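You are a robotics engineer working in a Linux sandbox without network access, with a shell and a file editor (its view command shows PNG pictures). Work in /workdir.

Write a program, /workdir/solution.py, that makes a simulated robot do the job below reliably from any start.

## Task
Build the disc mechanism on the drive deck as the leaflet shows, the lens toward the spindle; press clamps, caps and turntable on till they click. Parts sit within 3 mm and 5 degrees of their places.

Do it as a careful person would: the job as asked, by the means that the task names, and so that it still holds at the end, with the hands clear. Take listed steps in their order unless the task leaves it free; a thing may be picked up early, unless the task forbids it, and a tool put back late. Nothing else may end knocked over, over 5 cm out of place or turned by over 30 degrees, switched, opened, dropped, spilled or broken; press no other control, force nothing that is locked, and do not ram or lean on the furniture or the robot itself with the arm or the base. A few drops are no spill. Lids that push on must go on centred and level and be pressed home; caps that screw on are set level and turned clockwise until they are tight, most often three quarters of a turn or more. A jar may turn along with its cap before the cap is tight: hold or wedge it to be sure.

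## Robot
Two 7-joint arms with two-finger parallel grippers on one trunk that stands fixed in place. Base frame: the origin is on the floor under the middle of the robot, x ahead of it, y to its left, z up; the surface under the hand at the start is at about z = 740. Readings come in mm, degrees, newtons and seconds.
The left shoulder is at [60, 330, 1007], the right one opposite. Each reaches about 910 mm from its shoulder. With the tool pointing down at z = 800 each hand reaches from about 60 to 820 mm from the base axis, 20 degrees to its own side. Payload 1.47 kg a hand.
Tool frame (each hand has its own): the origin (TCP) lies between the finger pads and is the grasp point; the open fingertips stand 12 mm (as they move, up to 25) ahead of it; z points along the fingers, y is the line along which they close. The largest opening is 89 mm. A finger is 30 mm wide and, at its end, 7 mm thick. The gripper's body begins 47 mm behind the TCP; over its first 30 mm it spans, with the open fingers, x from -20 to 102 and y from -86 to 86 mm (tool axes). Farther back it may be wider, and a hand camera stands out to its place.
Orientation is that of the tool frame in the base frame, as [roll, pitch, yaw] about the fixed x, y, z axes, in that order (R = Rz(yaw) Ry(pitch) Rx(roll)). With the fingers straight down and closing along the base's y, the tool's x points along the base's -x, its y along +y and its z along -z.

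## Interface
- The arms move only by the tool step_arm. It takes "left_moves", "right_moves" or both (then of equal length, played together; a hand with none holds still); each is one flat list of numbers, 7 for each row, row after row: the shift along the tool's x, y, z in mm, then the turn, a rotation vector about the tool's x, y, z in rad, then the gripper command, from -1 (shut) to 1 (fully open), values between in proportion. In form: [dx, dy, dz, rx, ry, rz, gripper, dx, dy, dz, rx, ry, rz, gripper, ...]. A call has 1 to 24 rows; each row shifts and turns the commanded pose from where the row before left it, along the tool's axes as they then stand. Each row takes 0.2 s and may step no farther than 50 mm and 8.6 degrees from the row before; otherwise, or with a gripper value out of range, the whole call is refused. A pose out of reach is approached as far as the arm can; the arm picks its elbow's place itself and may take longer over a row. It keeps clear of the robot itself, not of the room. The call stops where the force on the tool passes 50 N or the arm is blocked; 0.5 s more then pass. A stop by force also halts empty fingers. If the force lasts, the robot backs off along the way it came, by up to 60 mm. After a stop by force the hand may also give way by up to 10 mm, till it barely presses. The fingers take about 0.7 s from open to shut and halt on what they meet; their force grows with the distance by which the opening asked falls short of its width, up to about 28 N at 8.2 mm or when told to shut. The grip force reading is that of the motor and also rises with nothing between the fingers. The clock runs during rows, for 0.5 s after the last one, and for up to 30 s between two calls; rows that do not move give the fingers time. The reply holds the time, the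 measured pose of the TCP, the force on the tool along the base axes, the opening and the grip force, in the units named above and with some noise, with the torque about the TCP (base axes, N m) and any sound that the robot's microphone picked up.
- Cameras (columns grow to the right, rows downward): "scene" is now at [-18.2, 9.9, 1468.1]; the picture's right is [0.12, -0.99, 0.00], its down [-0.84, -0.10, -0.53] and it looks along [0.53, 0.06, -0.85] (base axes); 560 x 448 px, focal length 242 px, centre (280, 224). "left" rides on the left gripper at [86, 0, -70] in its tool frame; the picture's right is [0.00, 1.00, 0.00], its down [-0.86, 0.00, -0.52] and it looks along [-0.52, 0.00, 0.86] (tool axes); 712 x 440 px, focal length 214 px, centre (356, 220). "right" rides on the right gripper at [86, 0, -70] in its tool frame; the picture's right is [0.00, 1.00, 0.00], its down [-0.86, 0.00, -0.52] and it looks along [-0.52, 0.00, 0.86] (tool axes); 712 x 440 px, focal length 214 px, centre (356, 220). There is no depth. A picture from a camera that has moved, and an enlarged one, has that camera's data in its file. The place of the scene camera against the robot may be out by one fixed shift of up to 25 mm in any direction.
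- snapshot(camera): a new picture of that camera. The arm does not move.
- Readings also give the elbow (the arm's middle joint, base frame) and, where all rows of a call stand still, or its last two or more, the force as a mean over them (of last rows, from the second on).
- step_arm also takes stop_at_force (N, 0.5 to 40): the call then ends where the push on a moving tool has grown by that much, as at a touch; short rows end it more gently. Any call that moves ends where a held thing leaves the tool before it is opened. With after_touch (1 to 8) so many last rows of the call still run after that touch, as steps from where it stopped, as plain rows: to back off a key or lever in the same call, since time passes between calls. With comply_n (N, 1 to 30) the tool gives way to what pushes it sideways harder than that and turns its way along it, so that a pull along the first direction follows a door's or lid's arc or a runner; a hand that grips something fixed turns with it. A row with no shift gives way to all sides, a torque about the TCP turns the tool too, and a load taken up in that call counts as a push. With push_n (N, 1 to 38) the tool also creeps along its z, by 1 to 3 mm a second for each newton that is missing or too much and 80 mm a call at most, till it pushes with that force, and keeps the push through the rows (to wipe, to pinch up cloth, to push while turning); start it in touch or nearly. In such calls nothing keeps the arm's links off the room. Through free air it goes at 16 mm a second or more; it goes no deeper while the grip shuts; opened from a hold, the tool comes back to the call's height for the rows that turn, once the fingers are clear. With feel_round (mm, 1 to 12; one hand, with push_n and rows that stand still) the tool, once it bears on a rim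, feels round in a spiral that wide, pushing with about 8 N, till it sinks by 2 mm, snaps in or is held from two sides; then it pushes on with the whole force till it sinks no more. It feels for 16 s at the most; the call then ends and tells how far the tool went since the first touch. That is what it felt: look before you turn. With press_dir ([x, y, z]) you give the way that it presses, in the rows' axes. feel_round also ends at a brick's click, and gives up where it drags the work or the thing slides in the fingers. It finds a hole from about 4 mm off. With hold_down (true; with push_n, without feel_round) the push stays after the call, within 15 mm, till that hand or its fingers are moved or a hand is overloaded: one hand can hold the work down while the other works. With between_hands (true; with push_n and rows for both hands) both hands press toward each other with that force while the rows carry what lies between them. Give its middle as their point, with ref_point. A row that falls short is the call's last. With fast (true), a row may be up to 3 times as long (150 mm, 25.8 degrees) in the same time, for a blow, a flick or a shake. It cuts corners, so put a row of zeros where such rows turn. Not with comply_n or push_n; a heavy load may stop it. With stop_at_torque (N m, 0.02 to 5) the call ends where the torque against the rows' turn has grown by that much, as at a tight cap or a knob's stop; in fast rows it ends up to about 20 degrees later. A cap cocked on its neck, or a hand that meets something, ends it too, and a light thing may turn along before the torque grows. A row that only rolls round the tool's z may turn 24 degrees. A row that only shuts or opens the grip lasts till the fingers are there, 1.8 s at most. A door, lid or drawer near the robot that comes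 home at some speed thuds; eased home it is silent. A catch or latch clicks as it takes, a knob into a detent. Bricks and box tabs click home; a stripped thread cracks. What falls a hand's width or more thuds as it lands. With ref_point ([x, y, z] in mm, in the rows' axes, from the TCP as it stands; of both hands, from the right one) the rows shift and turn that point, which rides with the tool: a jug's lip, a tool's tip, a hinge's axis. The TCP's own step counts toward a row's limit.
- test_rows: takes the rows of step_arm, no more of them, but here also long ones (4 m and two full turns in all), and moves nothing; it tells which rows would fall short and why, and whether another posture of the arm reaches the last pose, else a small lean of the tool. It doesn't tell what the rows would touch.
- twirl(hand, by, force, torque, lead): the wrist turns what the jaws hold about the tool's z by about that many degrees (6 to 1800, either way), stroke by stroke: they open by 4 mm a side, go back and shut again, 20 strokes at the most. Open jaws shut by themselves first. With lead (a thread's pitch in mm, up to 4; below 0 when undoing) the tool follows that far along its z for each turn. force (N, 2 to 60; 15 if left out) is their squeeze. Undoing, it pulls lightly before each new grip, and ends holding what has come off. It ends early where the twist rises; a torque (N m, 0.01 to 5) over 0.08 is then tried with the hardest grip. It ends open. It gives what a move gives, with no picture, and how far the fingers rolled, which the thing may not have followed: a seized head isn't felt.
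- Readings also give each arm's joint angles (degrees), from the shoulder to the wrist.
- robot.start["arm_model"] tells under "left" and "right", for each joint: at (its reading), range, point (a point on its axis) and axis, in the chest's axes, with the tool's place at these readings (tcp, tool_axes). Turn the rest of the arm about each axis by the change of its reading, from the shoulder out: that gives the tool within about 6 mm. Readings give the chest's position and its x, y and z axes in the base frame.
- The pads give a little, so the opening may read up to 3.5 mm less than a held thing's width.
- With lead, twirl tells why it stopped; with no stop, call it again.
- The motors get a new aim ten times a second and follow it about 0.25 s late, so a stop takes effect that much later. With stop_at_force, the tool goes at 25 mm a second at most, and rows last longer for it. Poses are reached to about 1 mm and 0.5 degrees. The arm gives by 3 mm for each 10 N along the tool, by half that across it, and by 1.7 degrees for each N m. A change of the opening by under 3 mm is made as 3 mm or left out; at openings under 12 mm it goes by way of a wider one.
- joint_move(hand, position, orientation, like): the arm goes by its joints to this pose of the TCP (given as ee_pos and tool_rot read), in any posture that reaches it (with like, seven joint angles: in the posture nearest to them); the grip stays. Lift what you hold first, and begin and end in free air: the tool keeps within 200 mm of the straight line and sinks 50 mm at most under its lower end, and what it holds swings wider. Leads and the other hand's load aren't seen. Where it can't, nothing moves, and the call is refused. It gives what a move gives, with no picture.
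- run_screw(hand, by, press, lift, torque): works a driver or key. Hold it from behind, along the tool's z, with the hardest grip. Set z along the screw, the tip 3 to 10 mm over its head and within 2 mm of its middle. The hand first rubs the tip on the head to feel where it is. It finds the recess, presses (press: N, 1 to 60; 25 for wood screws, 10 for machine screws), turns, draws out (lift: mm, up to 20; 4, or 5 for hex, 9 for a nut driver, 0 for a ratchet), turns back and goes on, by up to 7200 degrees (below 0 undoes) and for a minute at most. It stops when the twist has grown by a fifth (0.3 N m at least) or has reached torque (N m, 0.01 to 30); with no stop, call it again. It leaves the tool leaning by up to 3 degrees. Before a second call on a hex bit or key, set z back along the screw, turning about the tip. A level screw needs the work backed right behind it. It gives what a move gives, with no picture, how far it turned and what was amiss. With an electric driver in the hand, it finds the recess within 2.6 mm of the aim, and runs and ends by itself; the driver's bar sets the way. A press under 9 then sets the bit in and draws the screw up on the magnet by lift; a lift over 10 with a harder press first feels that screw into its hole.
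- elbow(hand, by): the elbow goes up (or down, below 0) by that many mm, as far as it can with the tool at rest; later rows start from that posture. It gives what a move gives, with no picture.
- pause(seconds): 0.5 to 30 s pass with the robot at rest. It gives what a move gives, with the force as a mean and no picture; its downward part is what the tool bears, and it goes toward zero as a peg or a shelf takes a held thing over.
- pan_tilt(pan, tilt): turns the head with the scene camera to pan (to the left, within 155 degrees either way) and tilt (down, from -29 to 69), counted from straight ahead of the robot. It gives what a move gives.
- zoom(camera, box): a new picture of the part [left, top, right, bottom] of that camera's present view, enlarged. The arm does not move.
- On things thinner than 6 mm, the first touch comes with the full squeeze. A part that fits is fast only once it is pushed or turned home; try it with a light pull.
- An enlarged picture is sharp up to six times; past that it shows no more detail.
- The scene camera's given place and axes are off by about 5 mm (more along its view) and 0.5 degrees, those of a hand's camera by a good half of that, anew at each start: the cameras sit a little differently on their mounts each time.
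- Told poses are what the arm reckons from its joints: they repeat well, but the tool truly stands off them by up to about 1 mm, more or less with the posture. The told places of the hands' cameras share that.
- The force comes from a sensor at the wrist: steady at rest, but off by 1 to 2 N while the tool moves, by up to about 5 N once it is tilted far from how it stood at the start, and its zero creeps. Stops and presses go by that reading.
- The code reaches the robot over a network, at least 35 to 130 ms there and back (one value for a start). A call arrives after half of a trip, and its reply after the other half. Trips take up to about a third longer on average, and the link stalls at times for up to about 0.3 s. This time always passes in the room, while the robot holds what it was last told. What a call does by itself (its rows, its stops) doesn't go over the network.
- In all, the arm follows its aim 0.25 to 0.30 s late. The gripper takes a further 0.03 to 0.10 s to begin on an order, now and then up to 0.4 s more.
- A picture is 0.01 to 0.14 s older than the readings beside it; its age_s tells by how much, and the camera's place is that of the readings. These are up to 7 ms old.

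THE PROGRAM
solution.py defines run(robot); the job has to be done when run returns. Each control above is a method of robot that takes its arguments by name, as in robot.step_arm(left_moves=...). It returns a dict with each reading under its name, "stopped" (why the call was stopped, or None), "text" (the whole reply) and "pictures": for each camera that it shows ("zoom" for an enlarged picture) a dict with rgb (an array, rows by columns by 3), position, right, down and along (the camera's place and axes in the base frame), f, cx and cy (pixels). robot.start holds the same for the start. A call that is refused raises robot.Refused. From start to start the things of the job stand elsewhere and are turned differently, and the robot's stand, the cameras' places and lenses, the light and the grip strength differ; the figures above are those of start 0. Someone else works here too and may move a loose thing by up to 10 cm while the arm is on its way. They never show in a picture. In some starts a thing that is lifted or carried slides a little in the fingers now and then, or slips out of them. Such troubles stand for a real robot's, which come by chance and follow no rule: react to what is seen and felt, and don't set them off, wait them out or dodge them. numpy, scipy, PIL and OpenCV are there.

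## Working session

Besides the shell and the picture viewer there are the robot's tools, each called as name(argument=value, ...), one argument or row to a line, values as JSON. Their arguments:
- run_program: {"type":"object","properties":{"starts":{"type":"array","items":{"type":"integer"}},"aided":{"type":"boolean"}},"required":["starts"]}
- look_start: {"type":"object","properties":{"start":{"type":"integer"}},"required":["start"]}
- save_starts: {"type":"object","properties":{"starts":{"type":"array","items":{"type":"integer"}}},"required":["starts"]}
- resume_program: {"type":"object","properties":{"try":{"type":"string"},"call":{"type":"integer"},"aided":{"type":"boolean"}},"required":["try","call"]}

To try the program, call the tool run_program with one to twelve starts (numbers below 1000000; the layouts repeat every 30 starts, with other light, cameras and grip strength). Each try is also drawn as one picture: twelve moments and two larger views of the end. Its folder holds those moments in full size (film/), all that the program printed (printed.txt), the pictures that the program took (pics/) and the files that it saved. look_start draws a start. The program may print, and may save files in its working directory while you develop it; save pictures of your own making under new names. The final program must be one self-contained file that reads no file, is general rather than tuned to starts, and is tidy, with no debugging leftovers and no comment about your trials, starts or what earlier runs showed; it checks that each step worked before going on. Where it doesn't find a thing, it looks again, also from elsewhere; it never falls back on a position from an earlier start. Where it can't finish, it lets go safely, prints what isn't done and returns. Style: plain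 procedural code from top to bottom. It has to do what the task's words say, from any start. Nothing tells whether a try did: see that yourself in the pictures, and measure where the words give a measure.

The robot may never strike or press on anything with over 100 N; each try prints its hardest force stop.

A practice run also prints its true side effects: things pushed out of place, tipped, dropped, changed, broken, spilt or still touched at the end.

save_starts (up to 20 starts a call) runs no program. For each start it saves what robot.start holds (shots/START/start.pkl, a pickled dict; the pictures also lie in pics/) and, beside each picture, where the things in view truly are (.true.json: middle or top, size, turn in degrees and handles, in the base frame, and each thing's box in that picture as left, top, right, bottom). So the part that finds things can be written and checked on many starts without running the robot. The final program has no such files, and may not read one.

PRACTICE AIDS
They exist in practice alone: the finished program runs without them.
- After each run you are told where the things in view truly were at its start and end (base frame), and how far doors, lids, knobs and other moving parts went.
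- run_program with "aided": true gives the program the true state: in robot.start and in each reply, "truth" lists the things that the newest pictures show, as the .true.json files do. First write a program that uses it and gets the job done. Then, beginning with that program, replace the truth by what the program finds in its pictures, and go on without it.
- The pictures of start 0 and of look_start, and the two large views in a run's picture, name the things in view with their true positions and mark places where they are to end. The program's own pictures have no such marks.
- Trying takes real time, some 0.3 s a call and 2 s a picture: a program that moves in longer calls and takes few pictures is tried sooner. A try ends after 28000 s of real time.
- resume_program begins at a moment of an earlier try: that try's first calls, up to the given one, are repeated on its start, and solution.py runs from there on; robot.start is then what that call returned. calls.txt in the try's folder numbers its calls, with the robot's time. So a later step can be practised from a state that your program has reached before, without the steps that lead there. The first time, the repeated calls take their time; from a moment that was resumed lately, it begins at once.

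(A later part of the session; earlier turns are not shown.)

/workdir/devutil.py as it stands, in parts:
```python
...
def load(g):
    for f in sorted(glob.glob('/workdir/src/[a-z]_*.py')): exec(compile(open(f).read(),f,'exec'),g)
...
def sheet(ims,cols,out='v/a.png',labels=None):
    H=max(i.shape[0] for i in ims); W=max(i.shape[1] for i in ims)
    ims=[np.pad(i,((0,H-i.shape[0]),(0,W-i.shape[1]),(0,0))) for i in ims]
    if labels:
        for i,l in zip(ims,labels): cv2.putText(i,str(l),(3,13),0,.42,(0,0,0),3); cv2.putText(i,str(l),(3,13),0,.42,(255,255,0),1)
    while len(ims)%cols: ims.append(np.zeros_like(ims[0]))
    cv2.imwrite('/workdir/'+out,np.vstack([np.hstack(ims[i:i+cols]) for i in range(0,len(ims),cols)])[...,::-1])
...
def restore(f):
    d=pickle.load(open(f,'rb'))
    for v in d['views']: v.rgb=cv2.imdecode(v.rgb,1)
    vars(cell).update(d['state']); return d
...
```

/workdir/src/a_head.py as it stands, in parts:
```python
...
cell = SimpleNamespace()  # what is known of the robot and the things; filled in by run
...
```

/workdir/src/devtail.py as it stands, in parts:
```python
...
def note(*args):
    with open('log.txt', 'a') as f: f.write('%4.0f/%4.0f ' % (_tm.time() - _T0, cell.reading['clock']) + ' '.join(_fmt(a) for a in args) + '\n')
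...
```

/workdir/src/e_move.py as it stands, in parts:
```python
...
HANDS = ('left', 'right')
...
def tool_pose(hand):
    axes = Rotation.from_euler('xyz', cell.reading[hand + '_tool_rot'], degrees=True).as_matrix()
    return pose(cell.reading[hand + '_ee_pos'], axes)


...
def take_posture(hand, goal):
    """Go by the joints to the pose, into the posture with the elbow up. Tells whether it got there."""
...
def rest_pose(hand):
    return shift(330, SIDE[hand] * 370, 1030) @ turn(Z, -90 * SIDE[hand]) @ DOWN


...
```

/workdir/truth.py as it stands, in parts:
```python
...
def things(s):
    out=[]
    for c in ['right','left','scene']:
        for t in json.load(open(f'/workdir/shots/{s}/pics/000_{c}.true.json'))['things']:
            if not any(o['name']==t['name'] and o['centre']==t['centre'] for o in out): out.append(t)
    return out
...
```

```bash
cd /workdir && cat src/f_look.py src/z_run.py src/devtail.py build.py devutil.py truth.py
```

```text
# ---------------------------------------------------------------- looking

HAND_EYE = pose((86, 0, -70), np.array([[0, 1, 0], [-0.856, 0, -0.517], [-0.517, 0, 0.856]]).T)
PICTURE, FOCAL = np.array([712, 440]), 214


def hand_view(hand, picture):
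    arm = cell.arms[hand]
    own = shape(finger_solids(finger_gap(hand) - 1) + HAND_BODY[:2], (), 20)
    view = make_view(picture, arm.mount, [(own, tool_pose(hand))])
    view.hand, view.tool = hand, tool_pose(hand)
    return view


def look(hand, point, reach):
    """An enlarged picture of what lies within reach mm of the point."""
    local = place(inverse(tool_pose(hand) @ HAND_EYE), point)
    depth = max(local[2], 20)
    half = np.clip(reach * FOCAL * np.linalg.norm(local) / depth ** 2, 37, 219) * PICTURE / PICTURE[1]
    centre = np.clip(PICTURE / 2 + FOCAL * local[:2] / depth, half, PICTURE - half)
    corners = [int(round(value)) for value in (*(centre - half), *(centre + half))]
    return hand_view(hand, cell.robot.zoom(camera=hand, box=corners)['pictures']['zoom'])


def hold_still():
    cell.reading = cell.robot.pause(seconds=0.5)


def from_above(view, point, reach, scale):
    """The view as if the camera looked straight down: a square round the point, with scale pixels a mm."""
    half = int(reach * scale)
    eye = view.camera[:3, 3]
    level = SimpleNamespace(camera=pose(eye, np.diag([1.0, -1, -1])), f=scale * (eye[2] - point[2]), blurred={},
                            centre=half - scale * (point - eye)[:2] * [1, -1], blockers=[], hand=view.hand)
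    ticks = np.arange(-half, half + 1) / scale
    ground = point + np.stack(np.meshgrid(ticks, -ticks, [0]), -1)[:, :, 0]
    level.rgb = sample(view, project(view, ground)[0], 0.4 * view.f / np.linalg.norm(point - eye) / scale)
    coarse = ground[::4, ::4]
    seen = in_sight(view, coarse.reshape(-1, 3)).reshape(coarse.shape[:2])
    level.seen = np.kron(ndimage.minimum_filter(seen, 3), np.ones((4, 4)))[:len(ticks), :len(ticks)] > 0
    return level


def best_rectangle(views, test, centre, reach, size, headings, scale):
    """The level rectangle of this size, near the centre, that best marks off what passes the test."""
    evidence = 0
    for view in views:
        level = from_above(view, centre, reach + max(size) / 2, scale)
        ticks = (np.arange(len(level.rgb)) - len(level.rgb) // 2) / scale
        ground = centre + np.stack(np.meshgrid(ticks, -ticks, [0]), -1)[:, :, 0]
        evidence = evidence + (level.seen * test(level.rgb, ground)).astype(np.float32)
    half = int((np.hypot(*size) / 2 + 20) * scale)
    ticks = np.arange(-half, half + 1) / scale
    grid = np.stack(np.meshgrid(ticks, -ticks, [0]), -1)[:, :, 0]
    found = []
    for degrees in headings:
        outside = (np.abs(place(turn(Z, -degrees), grid)[..., :2]) - np.array(size) / 2).max(2)
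        kernel = np.where(outside < 0, 1, np.where(outside < 16, -1, 0)).astype(np.float32)
        score = cv2.filter2D(evidence, -1, kernel, borderType=cv2.BORDER_CONSTANT)
        found.append((score.max(), degrees, ground.reshape(-1, 3)[score.argmax()]))
    _, degrees, position = max(found, key=lambda entry: entry[0])
    return pose(position) @ turn(Z, degrees)


def greyish(rgb, brighter_than):
    return (np.ptp(rgb, axis=-1) < 0.27 * rgb.max(-1)) & (rgb.mean(-1) > brighter_than)


def lying_flat(frame, slack=30.0):
    """What is known of a thing that lies on the table at about this pose."""
    return frame, firmness((slack, slack, 0.02), (0.005, 0.005, 10))


def find_mat(views):
    """Find the mat, and take its grey as each camera's white."""
    frame = best_rectangle(views, lambda rgb, _: 2 * greyish(rgb, 80) - 1, np.array([500, 0, MAT_Z]), 260,
                           (320, 760), range(-30, 31), 0.25)
    top = shape(box(-160, 160, -380, 380, -0.2, 0), (), 8)
    cell.mat, support = fit(views, top, frame, (10, 8, 6, 4, 3, 2, 2), lying_flat(frame))
    points = place(cell.mat, surface_points(box(-140, 140, -360, 360, 0, 0.1), 10))
    for hand in HANDS:
        colours = np.vstack([sample(v, project(v, points[in_sight(v, points)])[0][None], 1)[0] for v in views if v.hand == hand])
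        cell.arms[hand].white = np.median(colours[greyish(colours, 80)], axis=0)
    return support > 0.3


def find_leaflet(views):
    def paper(rgb, ground):
        return (2 * greyish(rgb, 90) - 1) * (place(inverse(cell.mat), ground)[..., 0] > 166)
    foot = best_rectangle(views, paper, place(cell.mat, [220, 50, -3]), 130, (16, 420),
                          heading(cell.mat) + np.arange(-14, 15), 0.5) @ shift(x=-8)
    frame = foot @ turn(Y, LEAFLET_LEAN)
    cell.leaflet = fit(views, LEAFLET, frame, (6, 4, 3, 2), lying_flat(frame, 5))[0]


def find_deck(views):
    """Find the deck roughly; which way round it stands is left to a closer look."""
    def dark(rgb, ground):
        return (2 * (rgb.mean(-1) < 85) - 1) * (np.abs(place(inverse(cell.mat), ground)[..., 0]) < 190)
    frame = best_rectangle(views, dark, cell.mat[:3, 3] + 16 * Z, 260, (216, 136), range(0, 180, 3), 0.35)
    cell.deck = shift(z=-16) @ frame


def viewpoints(hand, point, height, back, but=None):
    """Reachable poses, from all sides, with the camera this high over the point and this far back from it."""
    poses = [pose(point) @ turn(Z, degrees) @ shift(86 - back, 0, height - 70) @ DOWN for degrees in range(0, 360, 30)]
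    return [tool for tool in poses if within_reach(hand, tool, but)]


def deck_in_views(views, frame, reaches=(1.5, 1, 0.7, 0.5, 0.3, 0.2, 0.15)):
    """The deck's pose as these views of one hand show it, and how well they bear it out."""
    covers = [(SHAPES[part.kind], part.frame) for part in cell.parts if part.frame is not None]
    views = [SimpleNamespace(**{**vars(view), 'blockers': view.blockers + covers}) for view in views]
    return fit(views, DECK, frame, reaches, (frame, firmness(4, 0.7)))


def refine_mount(hand):
    """Work out how the camera sits on the hand from all its sightings of the deck."""
    arm = cell.arms[hand]

    def misfit(values):
        mount = nudged(np.eye(4), values[:6])
        errors = [values[:6] / np.r_[[3.0] * 3, [0.006] * 3]]
        for camera, seen in arm.sightings:
            deck = nudged(cell.deck, np.r_[values[6:8], 0, 0, 0, values[8]])
            errors.append(offset(camera @ mount @ seen, deck) / np.r_[[0.4] * 3, [0.002] * 3])
        return np.concatenate(errors)

    values = least_squares(misfit, np.zeros(9), x_scale=np.r_[1, 1, 1, [0.003] * 3, 1, 1, 0.003], loss='soft_l1').x
    arm.mount = nudged(np.eye(4), values[:6])
    cell.deck = nudged(cell.deck, np.r_[values[6:8], 0, 0, 0, values[8]])


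def flat_on_mat(frame):
    return shift(*frame[:2, 3], MAT_Z) @ turn(Z, heading(frame))


def study_deck(hand):
    """Look at the deck from several sides, to place it exactly and to calibrate the hand's camera."""
    arm = cell.arms[hand]
    use(hand)
    middle = place(cell.deck, 20 * Z)
    stations = viewpoints(hand, middle, 190, 60)
    stations.sort(key=lambda tool: posture(hand, tool)[6])
    arm.sightings = []
    for index in sorted(set(np.linspace(0, len(stations) - 1, min(4, len(stations))).round().astype(int))):
        if not travel(hand, stations[index]):
            continue
        hold_still()
        views = [look(hand, place(cell.deck, [x, 0, 25]), 75) for x in (-55, 55)]
        guesses = [cell.deck] if arm.sightings else [cell.deck, cell.deck @ turn(Z, 180)]
        frame, support = max((deck_in_views(views, guess, (6, 4, 3, 2, 1.5, 1, 0.7, 0.5, 0.3, 0.2)) for guess in guesses),
                             key=lambda result: result[1])
        note('deck', hand, support, offset(frame, cell.deck))
        if support > 0.4:
            cell.deck = flat_on_mat(frame)
            arm.sightings.append((views[0].camera @ inverse(arm.mount), inverse(views[0].camera) @ frame))
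    if arm.sightings:
        refine_mount(hand)
    return len(arm.sightings) >= 2


def begin(robot):
    cell.robot, cell.reading, cell.clicked = robot, robot.start, False
    cell.mat = cell.deck = cell.leaflet = None
    cell.arms, cell.parts = {}, []
    chest = pose(robot.start['chest position'], np.array(robot.start['chest axes']).T)
    for hand in HANDS:
        model = robot.start['arm_model'][hand]
        cell.arms[hand] = SimpleNamespace(
            chest=chest, joints=np.radians(model['at']), points=np.array(model['point']), axes=unit(np.array(model['axis'])),
            tool=pose(model['tcp'], np.array(model['tool_axes']).T), aim=tool_pose(hand), opening=FULL_GAP,
            mount=np.eye(4), sightings=[], white=np.ones(3), holds=None, grip=None)


def get_bearings():
    views = [hand_view(hand, cell.robot.start['pictures'][hand]) for hand in HANDS]
    for hand in HANDS:
        note(hand, take_posture(hand, rest_pose(hand)), cell.reading[hand + '_joint angles'])
    hold_still()
    views += [hand_view(hand, cell.robot.snapshot(camera=hand)['pictures'][hand]) for hand in HANDS]
    keep('overview', views)
    note('mat', find_mat(views))
    find_leaflet(views)
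    find_deck(views)
    for hand in HANDS:
        note(study_deck(hand), offset(cell.arms[hand].mount, np.eye(4)), cell.deck[:3, 3], heading(cell.deck), cell.arms[hand].white)


def run(robot):
    begin(robot)
    get_bearings()
    for y in np.arange(-375, 430, 133):
        hand = 'left' if place(cell.mat, [0, y, 0])[1] > 0 else 'right'
        use(hand)
        tool = cell.mat @ shift(-10, y, 0) @ turn(Z, -90 * SIDE[hand]) @ shift(50, 0, 220) @ DOWN
        note(y, hand, travel(hand, tool), cell.reading[hand + '_joint angles'], posture(hand, tool))
        hold_still()
        for x in (-145, -10, 125):
            keep('tile', [look(hand, place(cell.mat, [x, y, 0]), 105)], at=(x, y))
    keep('end', [])


import pickle as _pk, time as _tm, copy as _cp, os as _os
_T0 = _tm.time(); _N = [0]
def _fmt(a):
    if isinstance(a, (float, np.floating)): return '%.2f' % a
    if isinstance(a, np.ndarray) and a.shape == (4, 4): return 'pose(%s z%s h%.1f)' % (_fmt(a[:3, 3]), _fmt(a[:3, 2]), heading(a))
    if isinstance(a, np.ndarray) and a.shape == (6,): return '[%s | %s]' % (' '.join('%.2f' % v for v in a[:3]), ' '.join('%.2f' % v for v in np.degrees(a[3:])))
    if isinstance(a, (np.ndarray, list, tuple)): return '[' + ' '.join(_fmt(v) for v in a) + ']'
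    return str(a)
def note(*args):
    with open('log.txt', 'a') as f: f.write('%4.0f/%4.0f ' % (_tm.time() - _T0, cell.reading['clock']) + ' '.join(_fmt(a) for a in args) + '\n')
def keep(tag, views, **extra):
    vs = [SimpleNamespace(**{**vars(v), 'blurred': {}, 'rgb': cv2.imencode('.jpg', v.rgb, [cv2.IMWRITE_JPEG_QUALITY, 96, cv2.IMWRITE_JPEG_SAMPLING_FACTOR, cv2.IMWRITE_JPEG_SAMPLING_FACTOR_444])[1]}) for v in views]
    state = {k: v for k, v in vars(cell).items() if k not in ('robot', 'reading')}
    state['reading'] = {k: v for k, v in cell.reading.items() if k != 'pictures'}
    _N[0] += 1
    _os.makedirs('keep', exist_ok=True)
    _pk.dump(dict(tag=tag, views=vs, state=state, **extra), open('keep/%03d_%s.pkl' % (_N[0], tag), 'wb'))
    if tag not in ('tile',): note('   (keep %d %s)' % (_N[0], tag))
"""build.py [dev|final]: concatenate src into solution.py. note()/keep() lines are dev-only."""
import glob,sys,re
mode=sys.argv[1] if len(sys.argv)>1 else 'dev'
s=''.join(open(f).read() for f in sorted(glob.glob('/workdir/src/[a-z]_*.py')))
if mode=='dev':
    s+=open('/workdir/src/devtail.py').read()
    for extra in sys.argv[2:]: s+='\n'+open(extra).read()
else:
    s=''.join(l for l in s.splitlines(True) if not re.match(r'\s*(note|keep)\(',l))
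open('/workdir/solution.py','w').write(s)
compile(s,'solution.py','exec')
import json,glob,cv2,numpy as np,pickle,sys,os,time,types
def loadpic(f):
    d=json.load(open(f[:-4]+'.json'))
    d={k:(np.array(v) if isinstance(v,list) else v) for k,v in d.items()}
    d['rgb']=cv2.imread(f)[...,::-1].copy(); return d
def source():
    return ''.join(open(f).read() for f in sorted(glob.glob('/workdir/src/[a-z]_*.py')))
def load(g):
    for f in sorted(glob.glob('/workdir/src/[a-z]_*.py')): exec(compile(open(f).read(),f,'exec'),g)
load(globals())
def overlay(view,items,gain=1.0,reach=None,crop=None,size=None):
    im=np.clip(view.rgb.astype('f4')*gain,0,255).astype('u1').copy(); allp=[]
    for model,frame in items:
        e=edges_in_view(view,model,frame)
        if len(e)<1: continue
        px,_=project(view,place(frame,e[:,:3])); allp.append(px)
        q=match_edges(view,e,frame,reach)[3] if reach else np.ones(len(e))
        for p,w in zip(px,q): cv2.circle(im,(int(round(p[0]*16)),int(round(p[1]*16))),14,(255,0,255) if w<.4 else (0,255,0),-1,cv2.LINE_AA,4)
    if crop and allp:
        p=np.vstack(allp); c=(p.min(0)+p.max(0))/2; h=(p.max(0)-p.min(0)).max()/2*crop+4
        s=size/(2*h); im=cv2.warpAffine(im,np.array([[s,0,size/2-s*c[0]],[0,s,size/2-s*c[1]]]),(size,size),flags=cv2.INTER_AREA if s<1 else cv2.INTER_CUBIC)
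    elif crop: im=cv2.resize(im,(size,size))
    return im
def sheet(ims,cols,out='v/a.png',labels=None):
    H=max(i.shape[0] for i in ims); W=max(i.shape[1] for i in ims)
    ims=[np.pad(i,((0,H-i.shape[0]),(0,W-i.shape[1]),(0,0))) for i in ims]
    if labels:
        for i,l in zip(ims,labels): cv2.putText(i,str(l),(3,13),0,.42,(0,0,0),3); cv2.putText(i,str(l),(3,13),0,.42,(255,255,0),1)
    while len(ims)%cols: ims.append(np.zeros_like(ims[0]))
    cv2.imwrite('/workdir/'+out,np.vstack([np.hstack(ims[i:i+cols]) for i in range(0,len(ims),cols)])[...,::-1])
def edge_report(model,pairs,reaches=(1.,.6,.4,.25,.2),minq=.35):
    """per-edge offsets from (view, frame) pairs"""
    for e in edge_list(model.solids,model.marks,model.spacing):
        if len(e)<2: continue
        rnd=abs(e[0,3:]@e[-1,3:])<.9999
        c=e[:,:3].mean(0)
        if rnd: B=np.stack([np.tile(X,(len(e),1)),np.tile(Y,(len(e),1)),np.tile(Z,(len(e),1)),unit(e[:,:3]-c)],2)
        else: B=np.tile(np.eye(3)[None],(len(e),1,1))
        vis=[]
        for v,f in pairs:
            eye=place(inverse(f),v.camera[:3,3])
            vis.append((cast(model,eye,e[:,:3]-eye).min(1)>1)&in_sight(v,place(f,e[:,:3])))
        x=np.zeros(B.shape[2]); Q=[]
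        for r in reaches:
            N=np.eye(len(x))*.3; b=-x*.02; Q=[]
            for (v,f),m in zip(pairs,vis):
                if m.sum()<2: continue
                e2=e[m].copy(); e2[:,:3]+=B[m]@x
                P,n,d,q=match_edges(v,e2,f,r); J=np.einsum('ni,nij->nj',n@f[:3,:3],B[m])
                N+=J.T@(J*q[:,None]); b+=J.T@(q*d); Q.append(q)
            x+=np.linalg.solve(N,b)
        if Q and np.concatenate(Q).mean()>minq and len(np.concatenate(Q))>6:
            if rnd: r=np.linalg.norm(e[0,:3]-c); print('circ',np.r_[c,r].round(1),'->',(np.r_[c,r]+x).round(2),'q%.2f'%np.concatenate(Q).mean())
            else: print('line','xyz'[np.abs(e[0,3:]).argmax()],c.round(1),'->',(c+x).round(2),'q%.2f'%np.concatenate(Q).mean())
def alledges(m,eye): return np.vstack([m.edges,outline(m,eye)])
def param_fit(build,P,groups,reaches=(1.,.8,.6,.5,.4,.3,.25,.2,.15,.15),fixed=(),soft=1.0):
    """groups: list of dict(views, frame, known). P: dict of params"""
    names=[k for k in P if k not in fixed]; P=dict(P); n=len(names)
    for r in reaches:
        M=build(SimpleNamespace(**P)); Ms=[build(SimpleNamespace(**{**P,k:P[k]+1e-5})) for k in names]
        N=np.eye(n+6*len(groups)); N[:n,:n]*=soft/r**2; b=np.zeros(len(N)); Q=[]
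        for gi,g in enumerate(groups):
            f=g['frame']; sl=slice(n+6*gi,n+6*gi+6); N[sl,sl]=firmness(4*r,20*r)+g['known'][1]; b[sl]=g['known'][1]@offset(g['known'][0],f)
            for v in g['views']:
                eye=place(inverse(f),v.camera[:3,3]); e=alledges(M,eye)
                m=(cast(M,eye,e[:,:3]-eye).min(1)>1)&in_sight(v,place(f,e[:,:3]))&(np.abs((unit(e[:,:3]-eye)*e[:,3:]).sum(1))<.96)
                if m.sum()<4: continue
                pts,nr,d,q=match_edges(v,e[m],f,r); nl=nr@f[:3,:3]
                J=np.zeros((m.sum(),len(N)))
                for j,M2 in enumerate(Ms):
                    e2=alledges(M2,eye)
                    if e2.shape==e.shape:
                        dd=(e2[m,:3]-e[m,:3])/1e-5; dd[np.abs(dd).max(1)>50]=0; J[:,j]=(dd*nl).sum(1)
                J[:,sl]=np.c_[nr,np.cross(pts-f[:3,3],nr)]
                w=q/(.25+r)**2; N+=J.T@(J*w[:,None]); b+=J.T@(w*d); Q.append(q)
        x=np.linalg.solve(N,b)
        for j,k in enumerate(names): P[k]+=x[j]
        for gi,g in enumerate(groups): g['frame']=nudged(g['frame'],x[n+6*gi:n+6*gi+6])
    print(' '.join(f'{k}={P[k]:.2f}' for k in P),'| q %.2f'%np.concatenate(Q).mean())
    return P,build(SimpleNamespace(**P))
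def note(*a): pass
def keep(*a,**k): pass
def restore(f):
    d=pickle.load(open(f,'rb'))
    for v in d['views']: v.rgb=cv2.imdecode(v.rgb,1)
    vars(cell).update(d['state']); return d
def rundir(n): return glob.glob('/workdir/runs/%03d_*'%n)[0]
def kept(n,i): return restore(glob.glob(rundir(n)+'/keep/%03d_*'%i)[0])
import json,glob,numpy as np
def things(s):
    out=[]
    for c in ['right','left','scene']:
        for t in json.load(open(f'/workdir/shots/{s}/pics/000_{c}.true.json'))['things']:
            if not any(o['name']==t['name'] and o['centre']==t['centre'] for o in out): out.append(t)
    return out
if __name__=='__main__':
    import sys
    for s in range(int(sys.argv[1]),int(sys.argv[2])):
        T=things(s)
        d=[t for t in T if t['name']=='drive deck'][0]
        print(s,len(T),'deck',d['centre'],d['yaw'],d['size'], '| odd:',[(t['name'],t['tilt'],t['foot_top_z']) for t in T if t['tilt']>1 or (t['foot_top_z'][0] not in (748,740))])
```

```bash
cd /workdir && ls runs runs/* | head -80; ls v | head -50; python3 -c "
from truth import *
for t in things(0): print(t)
"
```

```text
runs:
002_start1
003_start0
004_start0
005_start0
006_start0
007_start0
008_start0
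008_start2

runs/002_start1:
pics

runs/003_start0:
calls.txt
film.png
pics
printed.txt
solution.py

runs/004_start0:
calls.txt
film.png
printed.txt
solution.py

runs/005_start0:
calls.txt
film.png
printed.txt
solution.py

runs/006_start0:
calls.txt
film.png
printed.txt
side.pkl
solution.py

runs/007_start0:
calls.txt
film.png
printed.txt
side.pkl
solution.py

runs/008_start0:
calls.txt
film.png
keep
log.txt
printed.txt
solution.py

runs/008_start2:
calls.txt
film.png
keep
log.txt
printed.txt
solution.py
a.png
b.png
lay.png
mats.pkl
{'name': 'drive deck', 'centre': [452.0, -7.0, 777.0], 'size': [224.0, 144.0, 58.0], 'yaw': -176.0, 'tilt': 0, 'foot_top_z': [748.0, 806.0], 'box': [361, 118, 445, 233]}
{'name': 'silver spindle motor', 'centre': [332.0, -168.0, 760.0], 'size': [24.0, 24.0, 25.0], 'yaw': 139.0, 'tilt': 0, 'foot_top_z': [748.0, 773.0], 'box': [305, 107, 320, 124]}
{'name': 'gold gear motor', 'centre': [425.0, -299.0, 759.0], 'size': [24.0, 24.0, 22.0], 'yaw': -1.0, 'tilt': 0, 'foot_top_z': [748.0, 770.0], 'box': [241, 163, 257, 177]}
{'name': 'gold gear motor', 'centre': [495.0, -317.0, 759.0], 'size': [24.0, 24.0, 22.0], 'yaw': -176.0, 'tilt': 0, 'foot_top_z': [748.0, 770.0], 'box': [242, 196, 256, 209]}
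{'name': 'large cream gear', 'centre': [499.0, 245.0, 755.0], 'size': [56.0, 56.0, 15.0], 'yaw': -89.0, 'tilt': 0, 'foot_top_z': [748.0, 763.0], 'box': [503, 190, 533, 216]}
{'name': 'white gear', 'centre': [354.0, 262.0, 755.0], 'size': [40.0, 40.0, 15.0], 'yaw': -66.0, 'tilt': 0, 'foot_top_z': [748.0, 763.0], 'box': [546, 116, 574, 142]}
{'name': 'orange gear', 'centre': [502.0, 432.0, 755.0], 'size': [32.0, 32.0, 15.0], 'yaw': 30.0, 'tilt': 0, 'foot_top_z': [748.0, 763.0], 'box': [596, 197, 616, 212]}
{'name': 'small blue gear', 'centre': [508.0, 321.0, 755.0], 'size': [26.0, 26.0, 15.0], 'yaw': -22.0, 'tilt': 0, 'foot_top_z': [748.0, 763.0], 'box': [544, 201, 560, 213]}
{'name': 'steel guide rail', 'centre': [461.0, -164.0, 750.0], 'size': [75.0, 4.0, 4.0], 'yaw': 29.0, 'tilt': 0, 'foot_top_z': [748.0, 752.0], 'box': [310, 170, 332, 201]}
{'name': 'steel guide rail', 'centre': [595.0, -158.0, 750.0], 'size': [75.0, 4.0, 4.0], 'yaw': -55.0, 'tilt': 0, 'foot_top_z': [748.0, 752.0], 'box': [316, 232, 342, 248]}
{'name': 'laser pickup', 'centre': [320.0, -266.0, 757.0], 'size': [28.0, 52.0, 19.0], 'yaw': -180.0, 'tilt': 0, 'foot_top_z': [748.0, 767.0], 'box': [233, 98, 270, 118]}
{'name': 'red gear cap', 'centre': [420.0, 493.0, 746.0], 'size': [13.0, 13.0, 12.0], 'yaw': 26.0, 'tilt': 0, 'foot_top_z': [740.0, 752.0], 'box': [653, 161, 668, 169]}
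{'name': 'red gear cap', 'centre': [436.0, 237.0, 754.0], 'size': [13.0, 13.0, 12.0], 'yaw': 11.0, 'tilt': 0, 'foot_top_z': [748.0, 760.0], 'box': [522, 171, 533, 179]}
{'name': 'green rail clamp', 'centre': [514.0, -233.0, 752.0], 'size': [9.0, 50.0, 14.0], 'yaw': 129.0, 'tilt': 90, 'foot_top_z': [748.0, 757.0], 'box': [284, 199, 302, 218]}
{'name': 'green rail clamp', 'centre': [491.0, -281.0, 752.0], 'size': [9.0, 50.0, 14.0], 'yaw': 117.0, 'tilt': 90, 'foot_top_z': [748.0, 757.0], 'box': [260, 189, 277, 211]}
{'name': 'black turntable', 'centre': [290.0, 327.0, 752.0], 'size': [28.0, 28.0, 14.0], 'yaw': 64.0, 'tilt': 24, 'foot_top_z': [738.0, 766.0], 'box': [608, 78, 631, 97]}
```

View /workdir/start0/pics/000_scene.png

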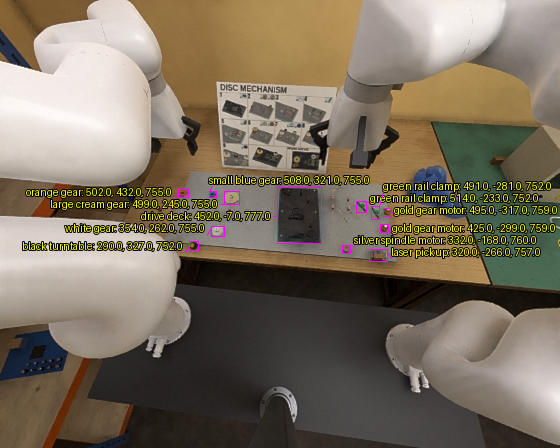

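View /workdir/start0/pics/000_right.png

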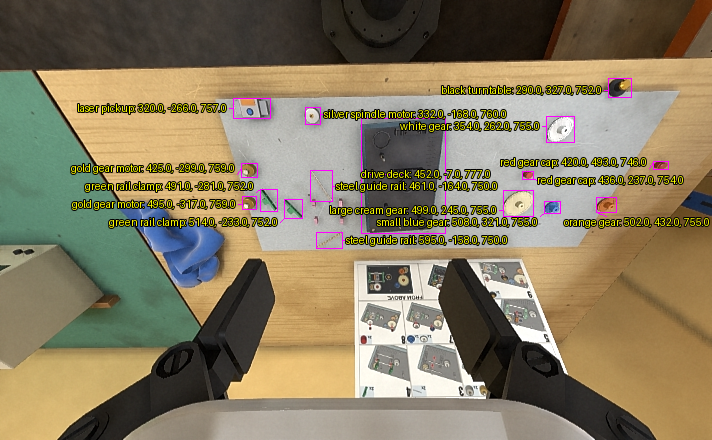

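```bash
cd /workdir && export OMP_NUM_THREADS=1 OPENBLAS_NUM_THREADS=1 && cat runs/008_start0/log.txt runs/008_start2/log.txt; ls runs/008_start0/keep | head -30; cat >> devutil.py <<'E'
def rdir(n,s=None): return glob.glob('/workdir/runs/%03d_start%s'%(n,'*' if s is None else s))[0]
def keeps(n,s=None,tag='*'): return sorted(glob.glob(rdir(n,s)+'/keep/*_%s.pkl'%tag))
def K(n,s,i): return restore(glob.glob(rdir(n,s)+'/keep/%03d_*'%i)[0])
E
python3 -c "
from devutil import *
ims=[cv2.resize(restore(f)['views'][0].rgb,(356,220),interpolation=cv2.INTER_AREA) for f in keeps(8,0,'tile')]
print(restore(keeps(8,0,'tile')[0])['views'][0].rgb.shape)
sheet(ims,3)
"
```

```text
   1/   2 left True [-9.40 -41.30 0.50 141.60 0.60 79.70 80.70]
   4/   8 right True [-10.00 -41.50 1.20 141.70 0.80 79.70 80.80]
   6/   9    (keep 1 overview)
   6/   9 mat True
  14/  20 deck left 0.80 [2.75 0.39 -1.25 | -0.17 0.18 178.09]
  18/  26 deck left 0.77 [1.22 0.78 -0.73 | 0.05 -0.33 0.03]
  22/  32 deck left 0.78 [-0.68 1.40 -1.39 | 0.30 0.08 -0.01]
  25/  38 deck left 0.73 [-1.25 -0.73 -1.29 | 0.12 0.25 0.02]
  25/  38 True [0.08 1.03 -0.82 | 0.04 0.22 0.12] [452.41 -6.82 748.00] -175.87 [140.94 139.49 136.23]
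  33/  52 deck right 0.81 [-2.91 -0.18 1.05 | 0.04 0.14 -0.15]
  36/  58 deck right 0.77 [2.96 2.55 1.26 | 0.23 0.15 0.02]
  40/  64 deck right 0.81 [2.38 -2.82 1.31 | 0.15 -0.01 0.00]
  44/  70 deck right 0.80 [-3.02 -2.58 1.57 | -0.06 -0.11 -0.02]
  44/  70 True [-0.58 1.22 2.38 | -0.11 0.08 0.06] [452.15 -7.14 748.00] -176.03 [187.12 188.09 184.79]
  46/  73 -375 right True [49.70 -17.10 -37.90 130.20 -11.60 64.00 107.60] [8.62 -13.22 0.00 130.73 -0.00 62.48 97.84]
  49/  77 -242 right True [55.30 -6.60 -28.10 122.90 -3.50 63.10 118.30] [26.12 -5.84 0.00 123.28 -0.00 62.56 115.34]
  51/  80 -109 right True [59.30 7.90 -20.80 107.60 3.20 65.10 126.50] [39.77 7.52 0.00 107.71 -0.01 64.76 128.99]
  56/  88 24 left True [61.90 5.30 -25.10 110.80 2.50 64.50 126.40] [37.59 4.53 -0.00 111.41 -0.00 64.05 128.38]
  59/  92 157 left True [58.60 -10.00 -33.30 125.60 -6.00 63.00 119.00] [23.36 -8.51 -0.00 126.07 -0.00 62.44 114.14]
  62/  95 290 left True [50.50 -20.50 -41.00 131.80 -14.60 64.80 108.40] [5.18 -15.31 -0.00 132.68 -0.00 62.62 95.97]
  65/  98 423 left True [44.10 -22.90 -52.20 129.90 -19.70 66.10 93.00] [-14.24 -13.57 -0.00 131.06 -0.00 62.51 76.55]
  66/ 100    (keep 23 end)
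   1/   2 left False [65.00 -50.40 -42.50 125.30 -32.00 92.00 -94.40]
   4/   8 right True [-9.80 -41.40 1.00 141.80 0.70 79.50 80.60]
   6/   9    (keep 1 overview)
   7/   9 mat True
  12/  15 deck left 0.27 [2.60 -5.25 3.63 | -0.94 0.52 0.71]
  16/  21 deck left 0.33 [7.04 -1.78 -4.74 | 0.27 -2.92 0.86]
  21/  27 deck left 0.28 [6.81 -1.50 -3.36 | -0.29 -2.86 1.12]
  25/  33 deck left 0.30 [4.73 -3.37 -0.96 | -0.78 0.38 0.45]
  25/  33 False [0.00 0.00 0.00 | 0.00 0.00 0.00] [568.24 58.44 748.00] 99.00 [183.86 169.48 154.61]
  33/  48 deck right 0.27 [3.76 -5.71 4.85 | 0.49 -3.02 0.95]
  37/  54 deck right 0.32 [3.72 -2.89 1.87 | -0.62 0.35 0.83]
  41/  60 deck right 0.38 [6.22 -4.81 -0.59 | -0.12 0.35 1.01]
  46/  67 deck right 0.19 [7.03 -1.56 -3.78 | 0.16 -3.28 0.15]
  46/  67 False [0.00 0.00 0.00 | 0.00 0.00 0.00] [568.24 58.44 748.00] 99.00 [155.89 160.61 155.39]
  48/  71 -375 right True [47.00 3.40 -45.00 113.80 2.70 63.80 79.70] [2.97 2.51 0.00 113.88 0.00 63.61 81.70]
  51/  75 -242 right True [54.00 2.60 -35.70 114.10 1.60 63.70 96.30] [18.82 2.34 0.00 114.09 0.00 63.57 97.55]
  54/  78 -109 right True [65.30 10.30 -34.10 106.00 6.20 65.50 107.90] [33.61 8.89 0.00 106.01 0.00 65.11 112.34]
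  59/  86 24 left True [97.70 36.20 -76.30 96.90 36.60 76.50 115.90] [38.89 14.21 -0.00 98.98 0.00 66.79 140.17]
  62/  90 157 left True [119.10 28.50 -101.80 119.20 29.80 69.90 105.80] [27.99 -3.54 0.00 120.81 0.01 62.72 129.27]
  65/  94 290 left True [127.30 33.20 -124.30 132.70 28.80 70.10 88.80] [12.28 -17.05 -0.00 134.30 0.01 62.74 113.56]
  68/  98 423 left True [122.80 32.70 -137.70 138.60 23.00 68.60 72.70] [-8.15 -23.49 -0.00 139.74 0.01 63.73 93.13]
  69/  99    (keep 23 end)
001_overview.pkl
002_tile.pkl
003_tile.pkl
004_tile.pkl
005_tile.pkl
006_tile.pkl
007_tile.pkl
008_tile.pkl
009_tile.pkl
010_tile.pkl
011_tile.pkl
012_tile.pkl
013_tile.pkl
014_tile.pkl
015_tile.pkl
016_tile.pkl
017_tile.pkl
018_tile.pkl
019_tile.pkl
020_tile.pkl
021_tile.pkl
022_tile.pkl
023_end.pkl
(440, 712, 3)
```

View /workdir/v/a.png

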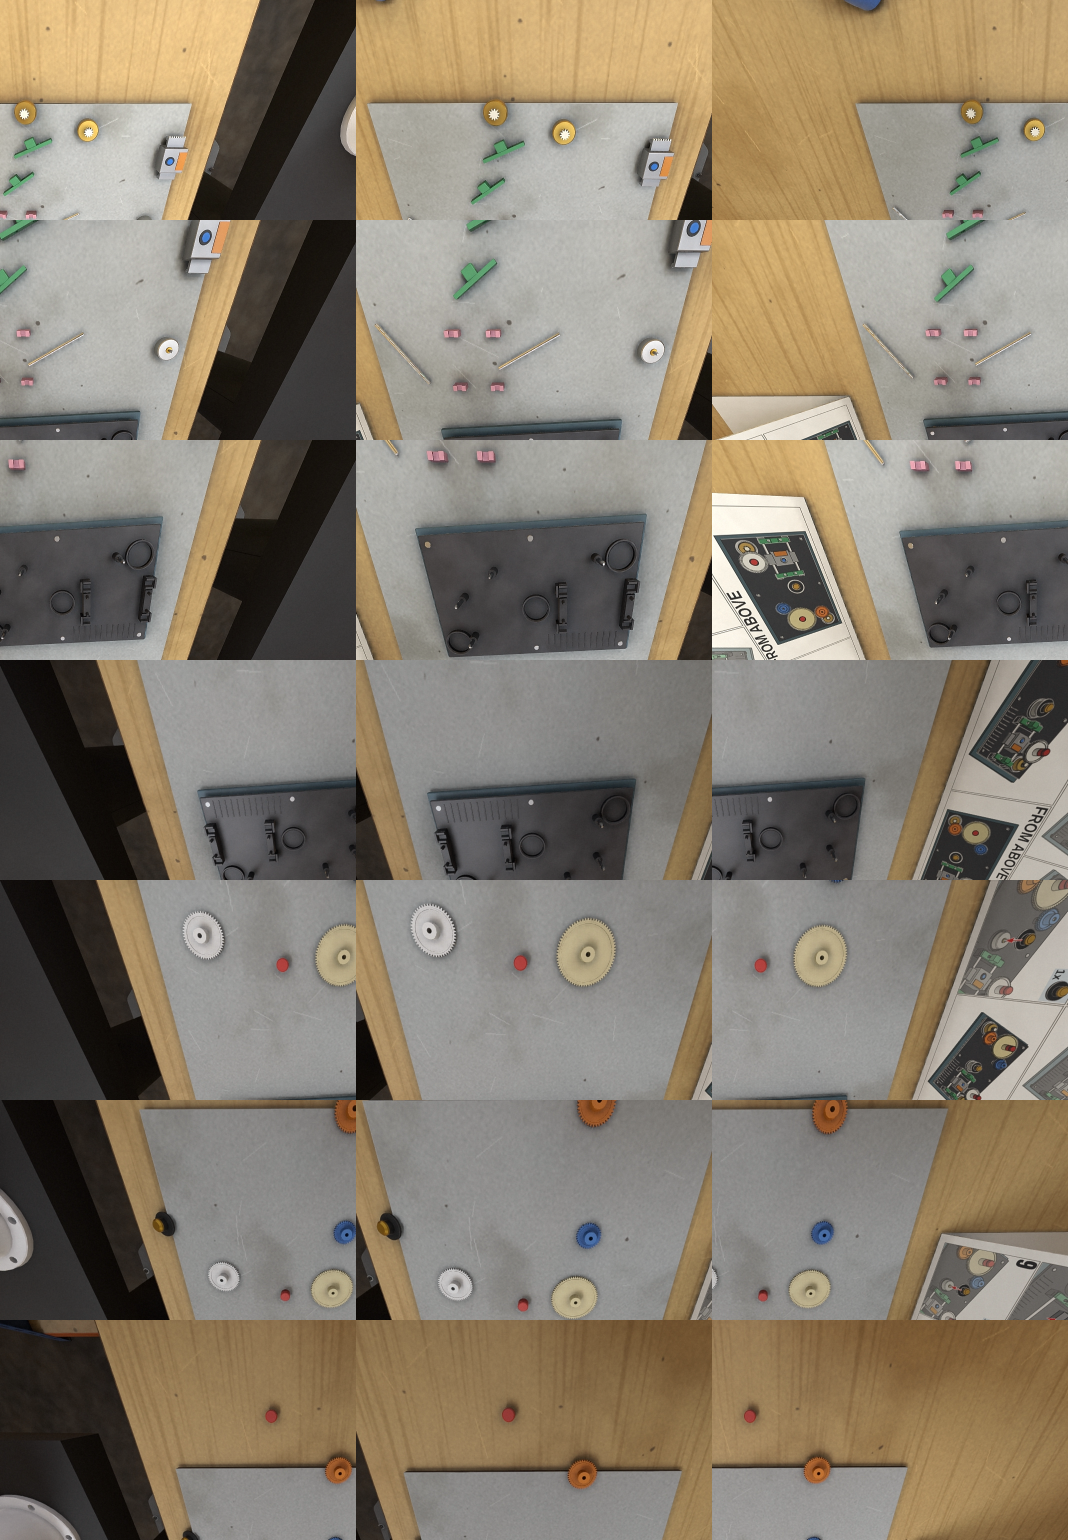

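```bash
cd /workdir && head -c 1500 runs/008_start2/calls.txt; cat runs/008_start2/printed.txt | head; python3 -c "
import pickle,numpy as np
for s in range(20):
    d=pickle.load(open(f'shots/{s}/start.pkl','rb'))
    print(s,[np.round(d[h+k]).astype(int).tolist() for h in ('left','right') for k in ('_ee_pos','_joint angles')], round(d['left_tool_rot'][2]),round(d['right_tool_rot'][2]))
print(d['arm_model']['left']['range'])
"
```

```text
1 2.3 s joint_move
2 7.5 s joint_move
3 8.6 s pause
4 8.7 s snapshot
5 8.9 s snapshot
6 13.5 s step_arm
7 14.6 s pause
8 14.7 s zoom
9 14.9 s zoom
10 19.5 s step_arm
11 20.7 s pause
12 20.8 s zoom
13 20.9 s zoom
14 25.7 s step_arm
15 26.9 s pause
16 27.0 s zoom
17 27.1 s zoom
18 32.0 s step_arm
19 33.1 s pause
20 33.2 s zoom
21 33.4 s zoom
22 37.6 s step_arm
23 43.1 s step_arm
24 47.0 s step_arm
25 48.1 s pause
26 48.2 s zoom
27 48.4 s zoom
28 53.2 s step_arm
29 54.3 s pause
30 54.5 s zoom
31 54.6 s zoom
32 59.2 s step_arm
33 60.3 s pause
34 60.5 s zoom
35 60.6 s zoom
36 65.5 s step_arm
37 66.7 s pause
38 66.8 s zoom
39 66.9 s zoom
40 70.9 s step_arm
41 72.0 s pause
42 72.2 s zoom
43 72.3 s zoom
44 72.5 s zoom
45 74.6 s step_arm
46 75.7 s pause
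47 75.8 s zoom
48 76.0 s zoom
49 76.1 s zoom
50 78.2 s step_arm
51 79.3 s pause
52 79.5 s zoom
53 79.6 s zoom
54 79.8 s zoom
55 83.0 s step_arm
56 86.5 s step_arm
57 87.7 s pause
58 87.8 s zoom
59 88.0 s zoom
60 88.1 s zoom
61 90.2 s step_arm
62 91.3 s pause
63 91.4 s zoom
64 91.6 s zoom
65 91.7 s zoom
66 93.8 s step_arm
67 95.0 s pause
68 95.1 s zoom
69 95.2 s zoom
70 95.4 s zoom
71 97.5 s step_arm
72 98.6 s pause
73 98.8 s zoom
74 98.9 s zoom
75 99.0 s zoom
0 [[424, 325, 1041], [-63, -38, 48, 125, 27, 83, 155], [380, -95, 1085], [48, -16, -10, 114, -3, 82, -141]] 180 180
1 [[401, 231, 1071], [43, -26, -21, 123, -9, 82, -155], [383, -81, 1057], [45, -14, -7, 117, -2, 77, -141]] -180 -180
2 [[428, 320, 1052], [84, -53, -54, 121, -40, 95, -140], [385, -73, 1094], [43, -12, -4, 109, -1, 83, -141]] -180 180
3 [[431, 474, 1023], [-77, -24, 48, 123, 18, 75, 142], [391, 32, 1052], [42, 2, 6, 100, 0, 77, -132]] 180 -180
4 [[361, 290, 1086], [34, -36, -18, 128, -11, 87, -160], [463, -4, 1025], [27, 8, 13, 98, -2, 74, -140]] 180 180
5 [[378, 104, 1081], [50, -18, -12, 116, -4, 81, -141], [484, -319, 1007], [86, -38, -67, 119, -35, 80, -149]] -180 180
6 [[479, 265, 1018], [-84, 42, 113, 117, -38, 84, -139], [448, -116, 1001], [33, -6, -4, 118, 0, 68, -151]] -180 -180
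7 [[390, 249, 1048], [47, -31, -26, 129, -13, 80, -153], [381, -90, 1079], [47, -15, -9, 114, -2, 81, -141]] 180 180
8 [[442, 399, 1098], [-68, -26, 44, 112, 18, 88, 153], [390, -32, 1095], [38, -6, 4, 103, 0, 83, -138]] -180 -180
9 [[412, 212, 1058], [92, -43, -52, 121, -32, 89, -131], [452, -98, 1040], [27, -5, 4, 110, 0, 74, -150]] -180 -180
10 [[399, 234, 1097], [42, -26, -20, 119, -8, 86, -155], [453, -93, 1001], [26, -3, 5, 115, 0, 68, -149]] -180 -180
11 [[438, 148, 1000], [48, -11, -20, 123, -4, 68, -151], [439, -145, 1047], [65, -14, -35, 116, -8, 76, -147]] 180 180
12 [[425, 294, 1004], [-51, -33, 46, 131, 24, 75, 164], [459, -60, 1013], [29, 1, 6, 108, 0, 71, -146]] -180 -180
13 [[438, 149, 1068], [49, -13, -21, 113, -5, 79, -150], [362, -151, 1096], [61, -27, -23, 119, -10, 86, -139]] 180 180
14 [[390, 249, 1094], [31, -27, -13, 121, -6, 86, -160], [368, -135, 1084], [58, -24, -21, 119, -8, 83, -140]] -180 -180
15 [[378, 267, 1080], [67, -42, -38, 125, -24, 91, -143], [436, -154, 1004], [67, -15, -38, 123, -10, 69, -147]] 180 180
16 [[462, 268, 1016], [73, -26, -54, 122, -22, 75, -153], [380, -95, 1070], [48, -16, -10, 116, -3, 79, -141]] -180 180
17 [[426, 179, 1054], [73, -23, -42, 119, -15, 79, -144], [437, -153, 1016], [66, -15, -37, 121, -10, 71, -147]] -180 180
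18 [[438, 151, 1036], [49, -13, -21, 118, -5, 74, -150], [510, -232, 1000], [102, -26, -78, 113, -26, 74, -147]] -180 -180
19 [[352, 173, 1098], [66, -33, -27, 121, -14, 88, -137], [537, -260, 1002], [110, -38, -82, 107, -39, 81, -143]] -180 180
[[-175.0, 175.0], [-116.0, 118.0], [-175.0, 175.0], [-3.0, 181.0], [-175.0, 175.0], [-95.0, 178.0], [-175.0, 175.0]]
```

```bash
cd /workdir && cat >> src/devtail.py <<'E'
class _Spy:
    """logs every call that stops or says something unusual"""
    def __init__(self, robot): self._r = robot; self.start = robot.start; self.Refused = robot.Refused
    def __getattr__(self, name):
        f = getattr(self._r, name)
        def call(**k):
            _CALLS[0] += 1
            try: r = f(**k)
            except self._r.Refused as e:
                note('  !refused', name, str(e)[:300]); raise
            if name not in ('zoom', 'snapshot'):
                extra = [l for l in r['text'].splitlines() if l.strip() and not l.startswith(('clock', 'left_', 'right_', 'chest', 'head pan'))]
                if r.get('stopped') or extra: note('  !call %d' % _CALLS[0], name, r.get('stopped'), ' / '.join(extra)[:400])
            if r.get('truth'): _TRUTH[:] = r['truth']
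            return r
        return call
_CALLS = [0]; _TRUTH = []
_begin = begin
def begin(robot): _begin(_Spy(robot))
E
sed -i "s|f.write('%4.0f/%4.0f ' % (_tm.time() - _T0, cell.reading\['clock'\])|f.write('%4.0f/%4.0f/%d ' % (_tm.time() - _T0, cell.reading['clock'], _CALLS[0])|" src/devtail.py
cat > x1.py <<'E'
def run(robot):
    begin(robot)
    for hand in HANDS:
        note(hand, take_posture(hand, rest_pose(hand)), cell.reading[hand + '_joint angles'], cell.reading[hand+'_elbow'], tool_pose(hand))
    print(open('log.txt').read())
E
python3 build.py dev x1.py
```

```text
(no output)
```

run_program(
  starts=[2],
)

```text
start 2: the program ran to its end; ended at 8 s after 2 calls; force stops 0; side effects: none; picture: runs/009_start2/film.png
truly, at the start (base frame, mm): drive deck middle [577.0, 49.0, 777.0], turned 100.0 degrees; silver spindle motor middle [501.0, -205.0, 760.0], turned -129.0 degrees; gold gear motor middle [489.0, -380.0, 755.0], turned 143.0 degrees; gold gear motor middle [453.0, -254.0, 759.0], turned 21.0 degrees; large cream gear middle [463.0, 199.0, 755.0], turned 155.0 degrees; white gear middle [312.0, 36.0, 753.0], turned -161.0 degrees; orange gear middle [338.0, 370.0, 755.0], turned -142.0 degrees; small blue gear middle [311.0, 265.0, 755.0], turned -152.0 degrees; steel guide rail middle [526.0, -140.0, 750.0], turned 46.0 degrees; steel guide rail middle [655.0, -258.0, 750.0], turned 78.0 degrees; laser pickup middle [406.0, -189.0, 757.0], turned -70.0 degrees; red gear cap middle [502.0, 373.0, 754.0], turned -144.0 degrees; red gear cap middle [322.0, 184.0, 754.0], turned 156.0 degrees; green rail clamp middle [431.0, -326.0, 752.0], turned -98.0 degrees; green rail clamp middle [572.0, -295.0,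 752.0], turned -6.0 degrees; black turntable middle [431.0, 397.0, 753.0], turned 51.0 degrees
truly, at the end (base frame, mm): drive deck middle [577.0, 49.0, 777.0], turned 100.0 degrees; silver spindle motor middle [501.0, -205.0, 760.0], turned -129.0 degrees; gold gear motor middle [489.0, -380.0, 755.0], turned 143.0 degrees; gold gear motor middle [453.0, -254.0, 759.0], turned 21.0 degrees; large cream gear middle [463.0, 199.0, 755.0], turned 155.0 degrees; white gear middle [312.0, 36.0, 753.0], turned -161.0 degrees; orange gear middle [338.0, 370.0, 755.0], turned -142.0 degrees; small blue gear middle [311.0, 265.0, 755.0], turned -152.0 degrees; steel guide rail middle [526.0, -140.0, 750.0], turned 46.0 degrees; steel guide rail middle [655.0, -258.0, 750.0], turned 78.0 degrees; laser pickup middle [406.0, -189.0, 757.0], turned -70.0 degrees; red gear cap middle [502.0, 373.0, 754.0], turned -144.0 degrees; red gear cap middle [322.0, 184.0, 754.0], turned 156.0 degrees; green rail clamp middle [431.0, -326.0, 752.0], turned -98.0 degrees; green rail clamp middle [572.0, -295.0, 752.0], turned -6.0 degrees; black turntable middle [431.0, 397.0, 753.0], turned 51.0 degrees
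   2/   0/1   !call 1 joint_move stopped (left hand): the arm was blocked (forearm on something outside); the commanded pose is now the measured one the left forearm leant on something, up to 46 N / stops so far: 1 / stopped (left hand): the arm was blocked (forearm on something outside); the commanded pose is now the measured one
   2/   2/1 left False [65.00 -50.40 -42.50 125.30 -32.00 92.00 -94.40] [7.00 527.00 1224.20] pose([392.40 342.30 1080.00] z[0.06 -0.02 -1.00] h-125.7)
   5/   2/2   !call 2 joint_move None the left forearm leant on something, up to 16 N / stops so far: 1
   5/   8/2 right True [-9.80 -41.40 1.00 141.80 0.70 79.50 80.60] [-92.00 -303.00 1261.00] pose([329.90 -370.40 1029.50] z[0.00 0.00 -1.00] h-89.9)
```

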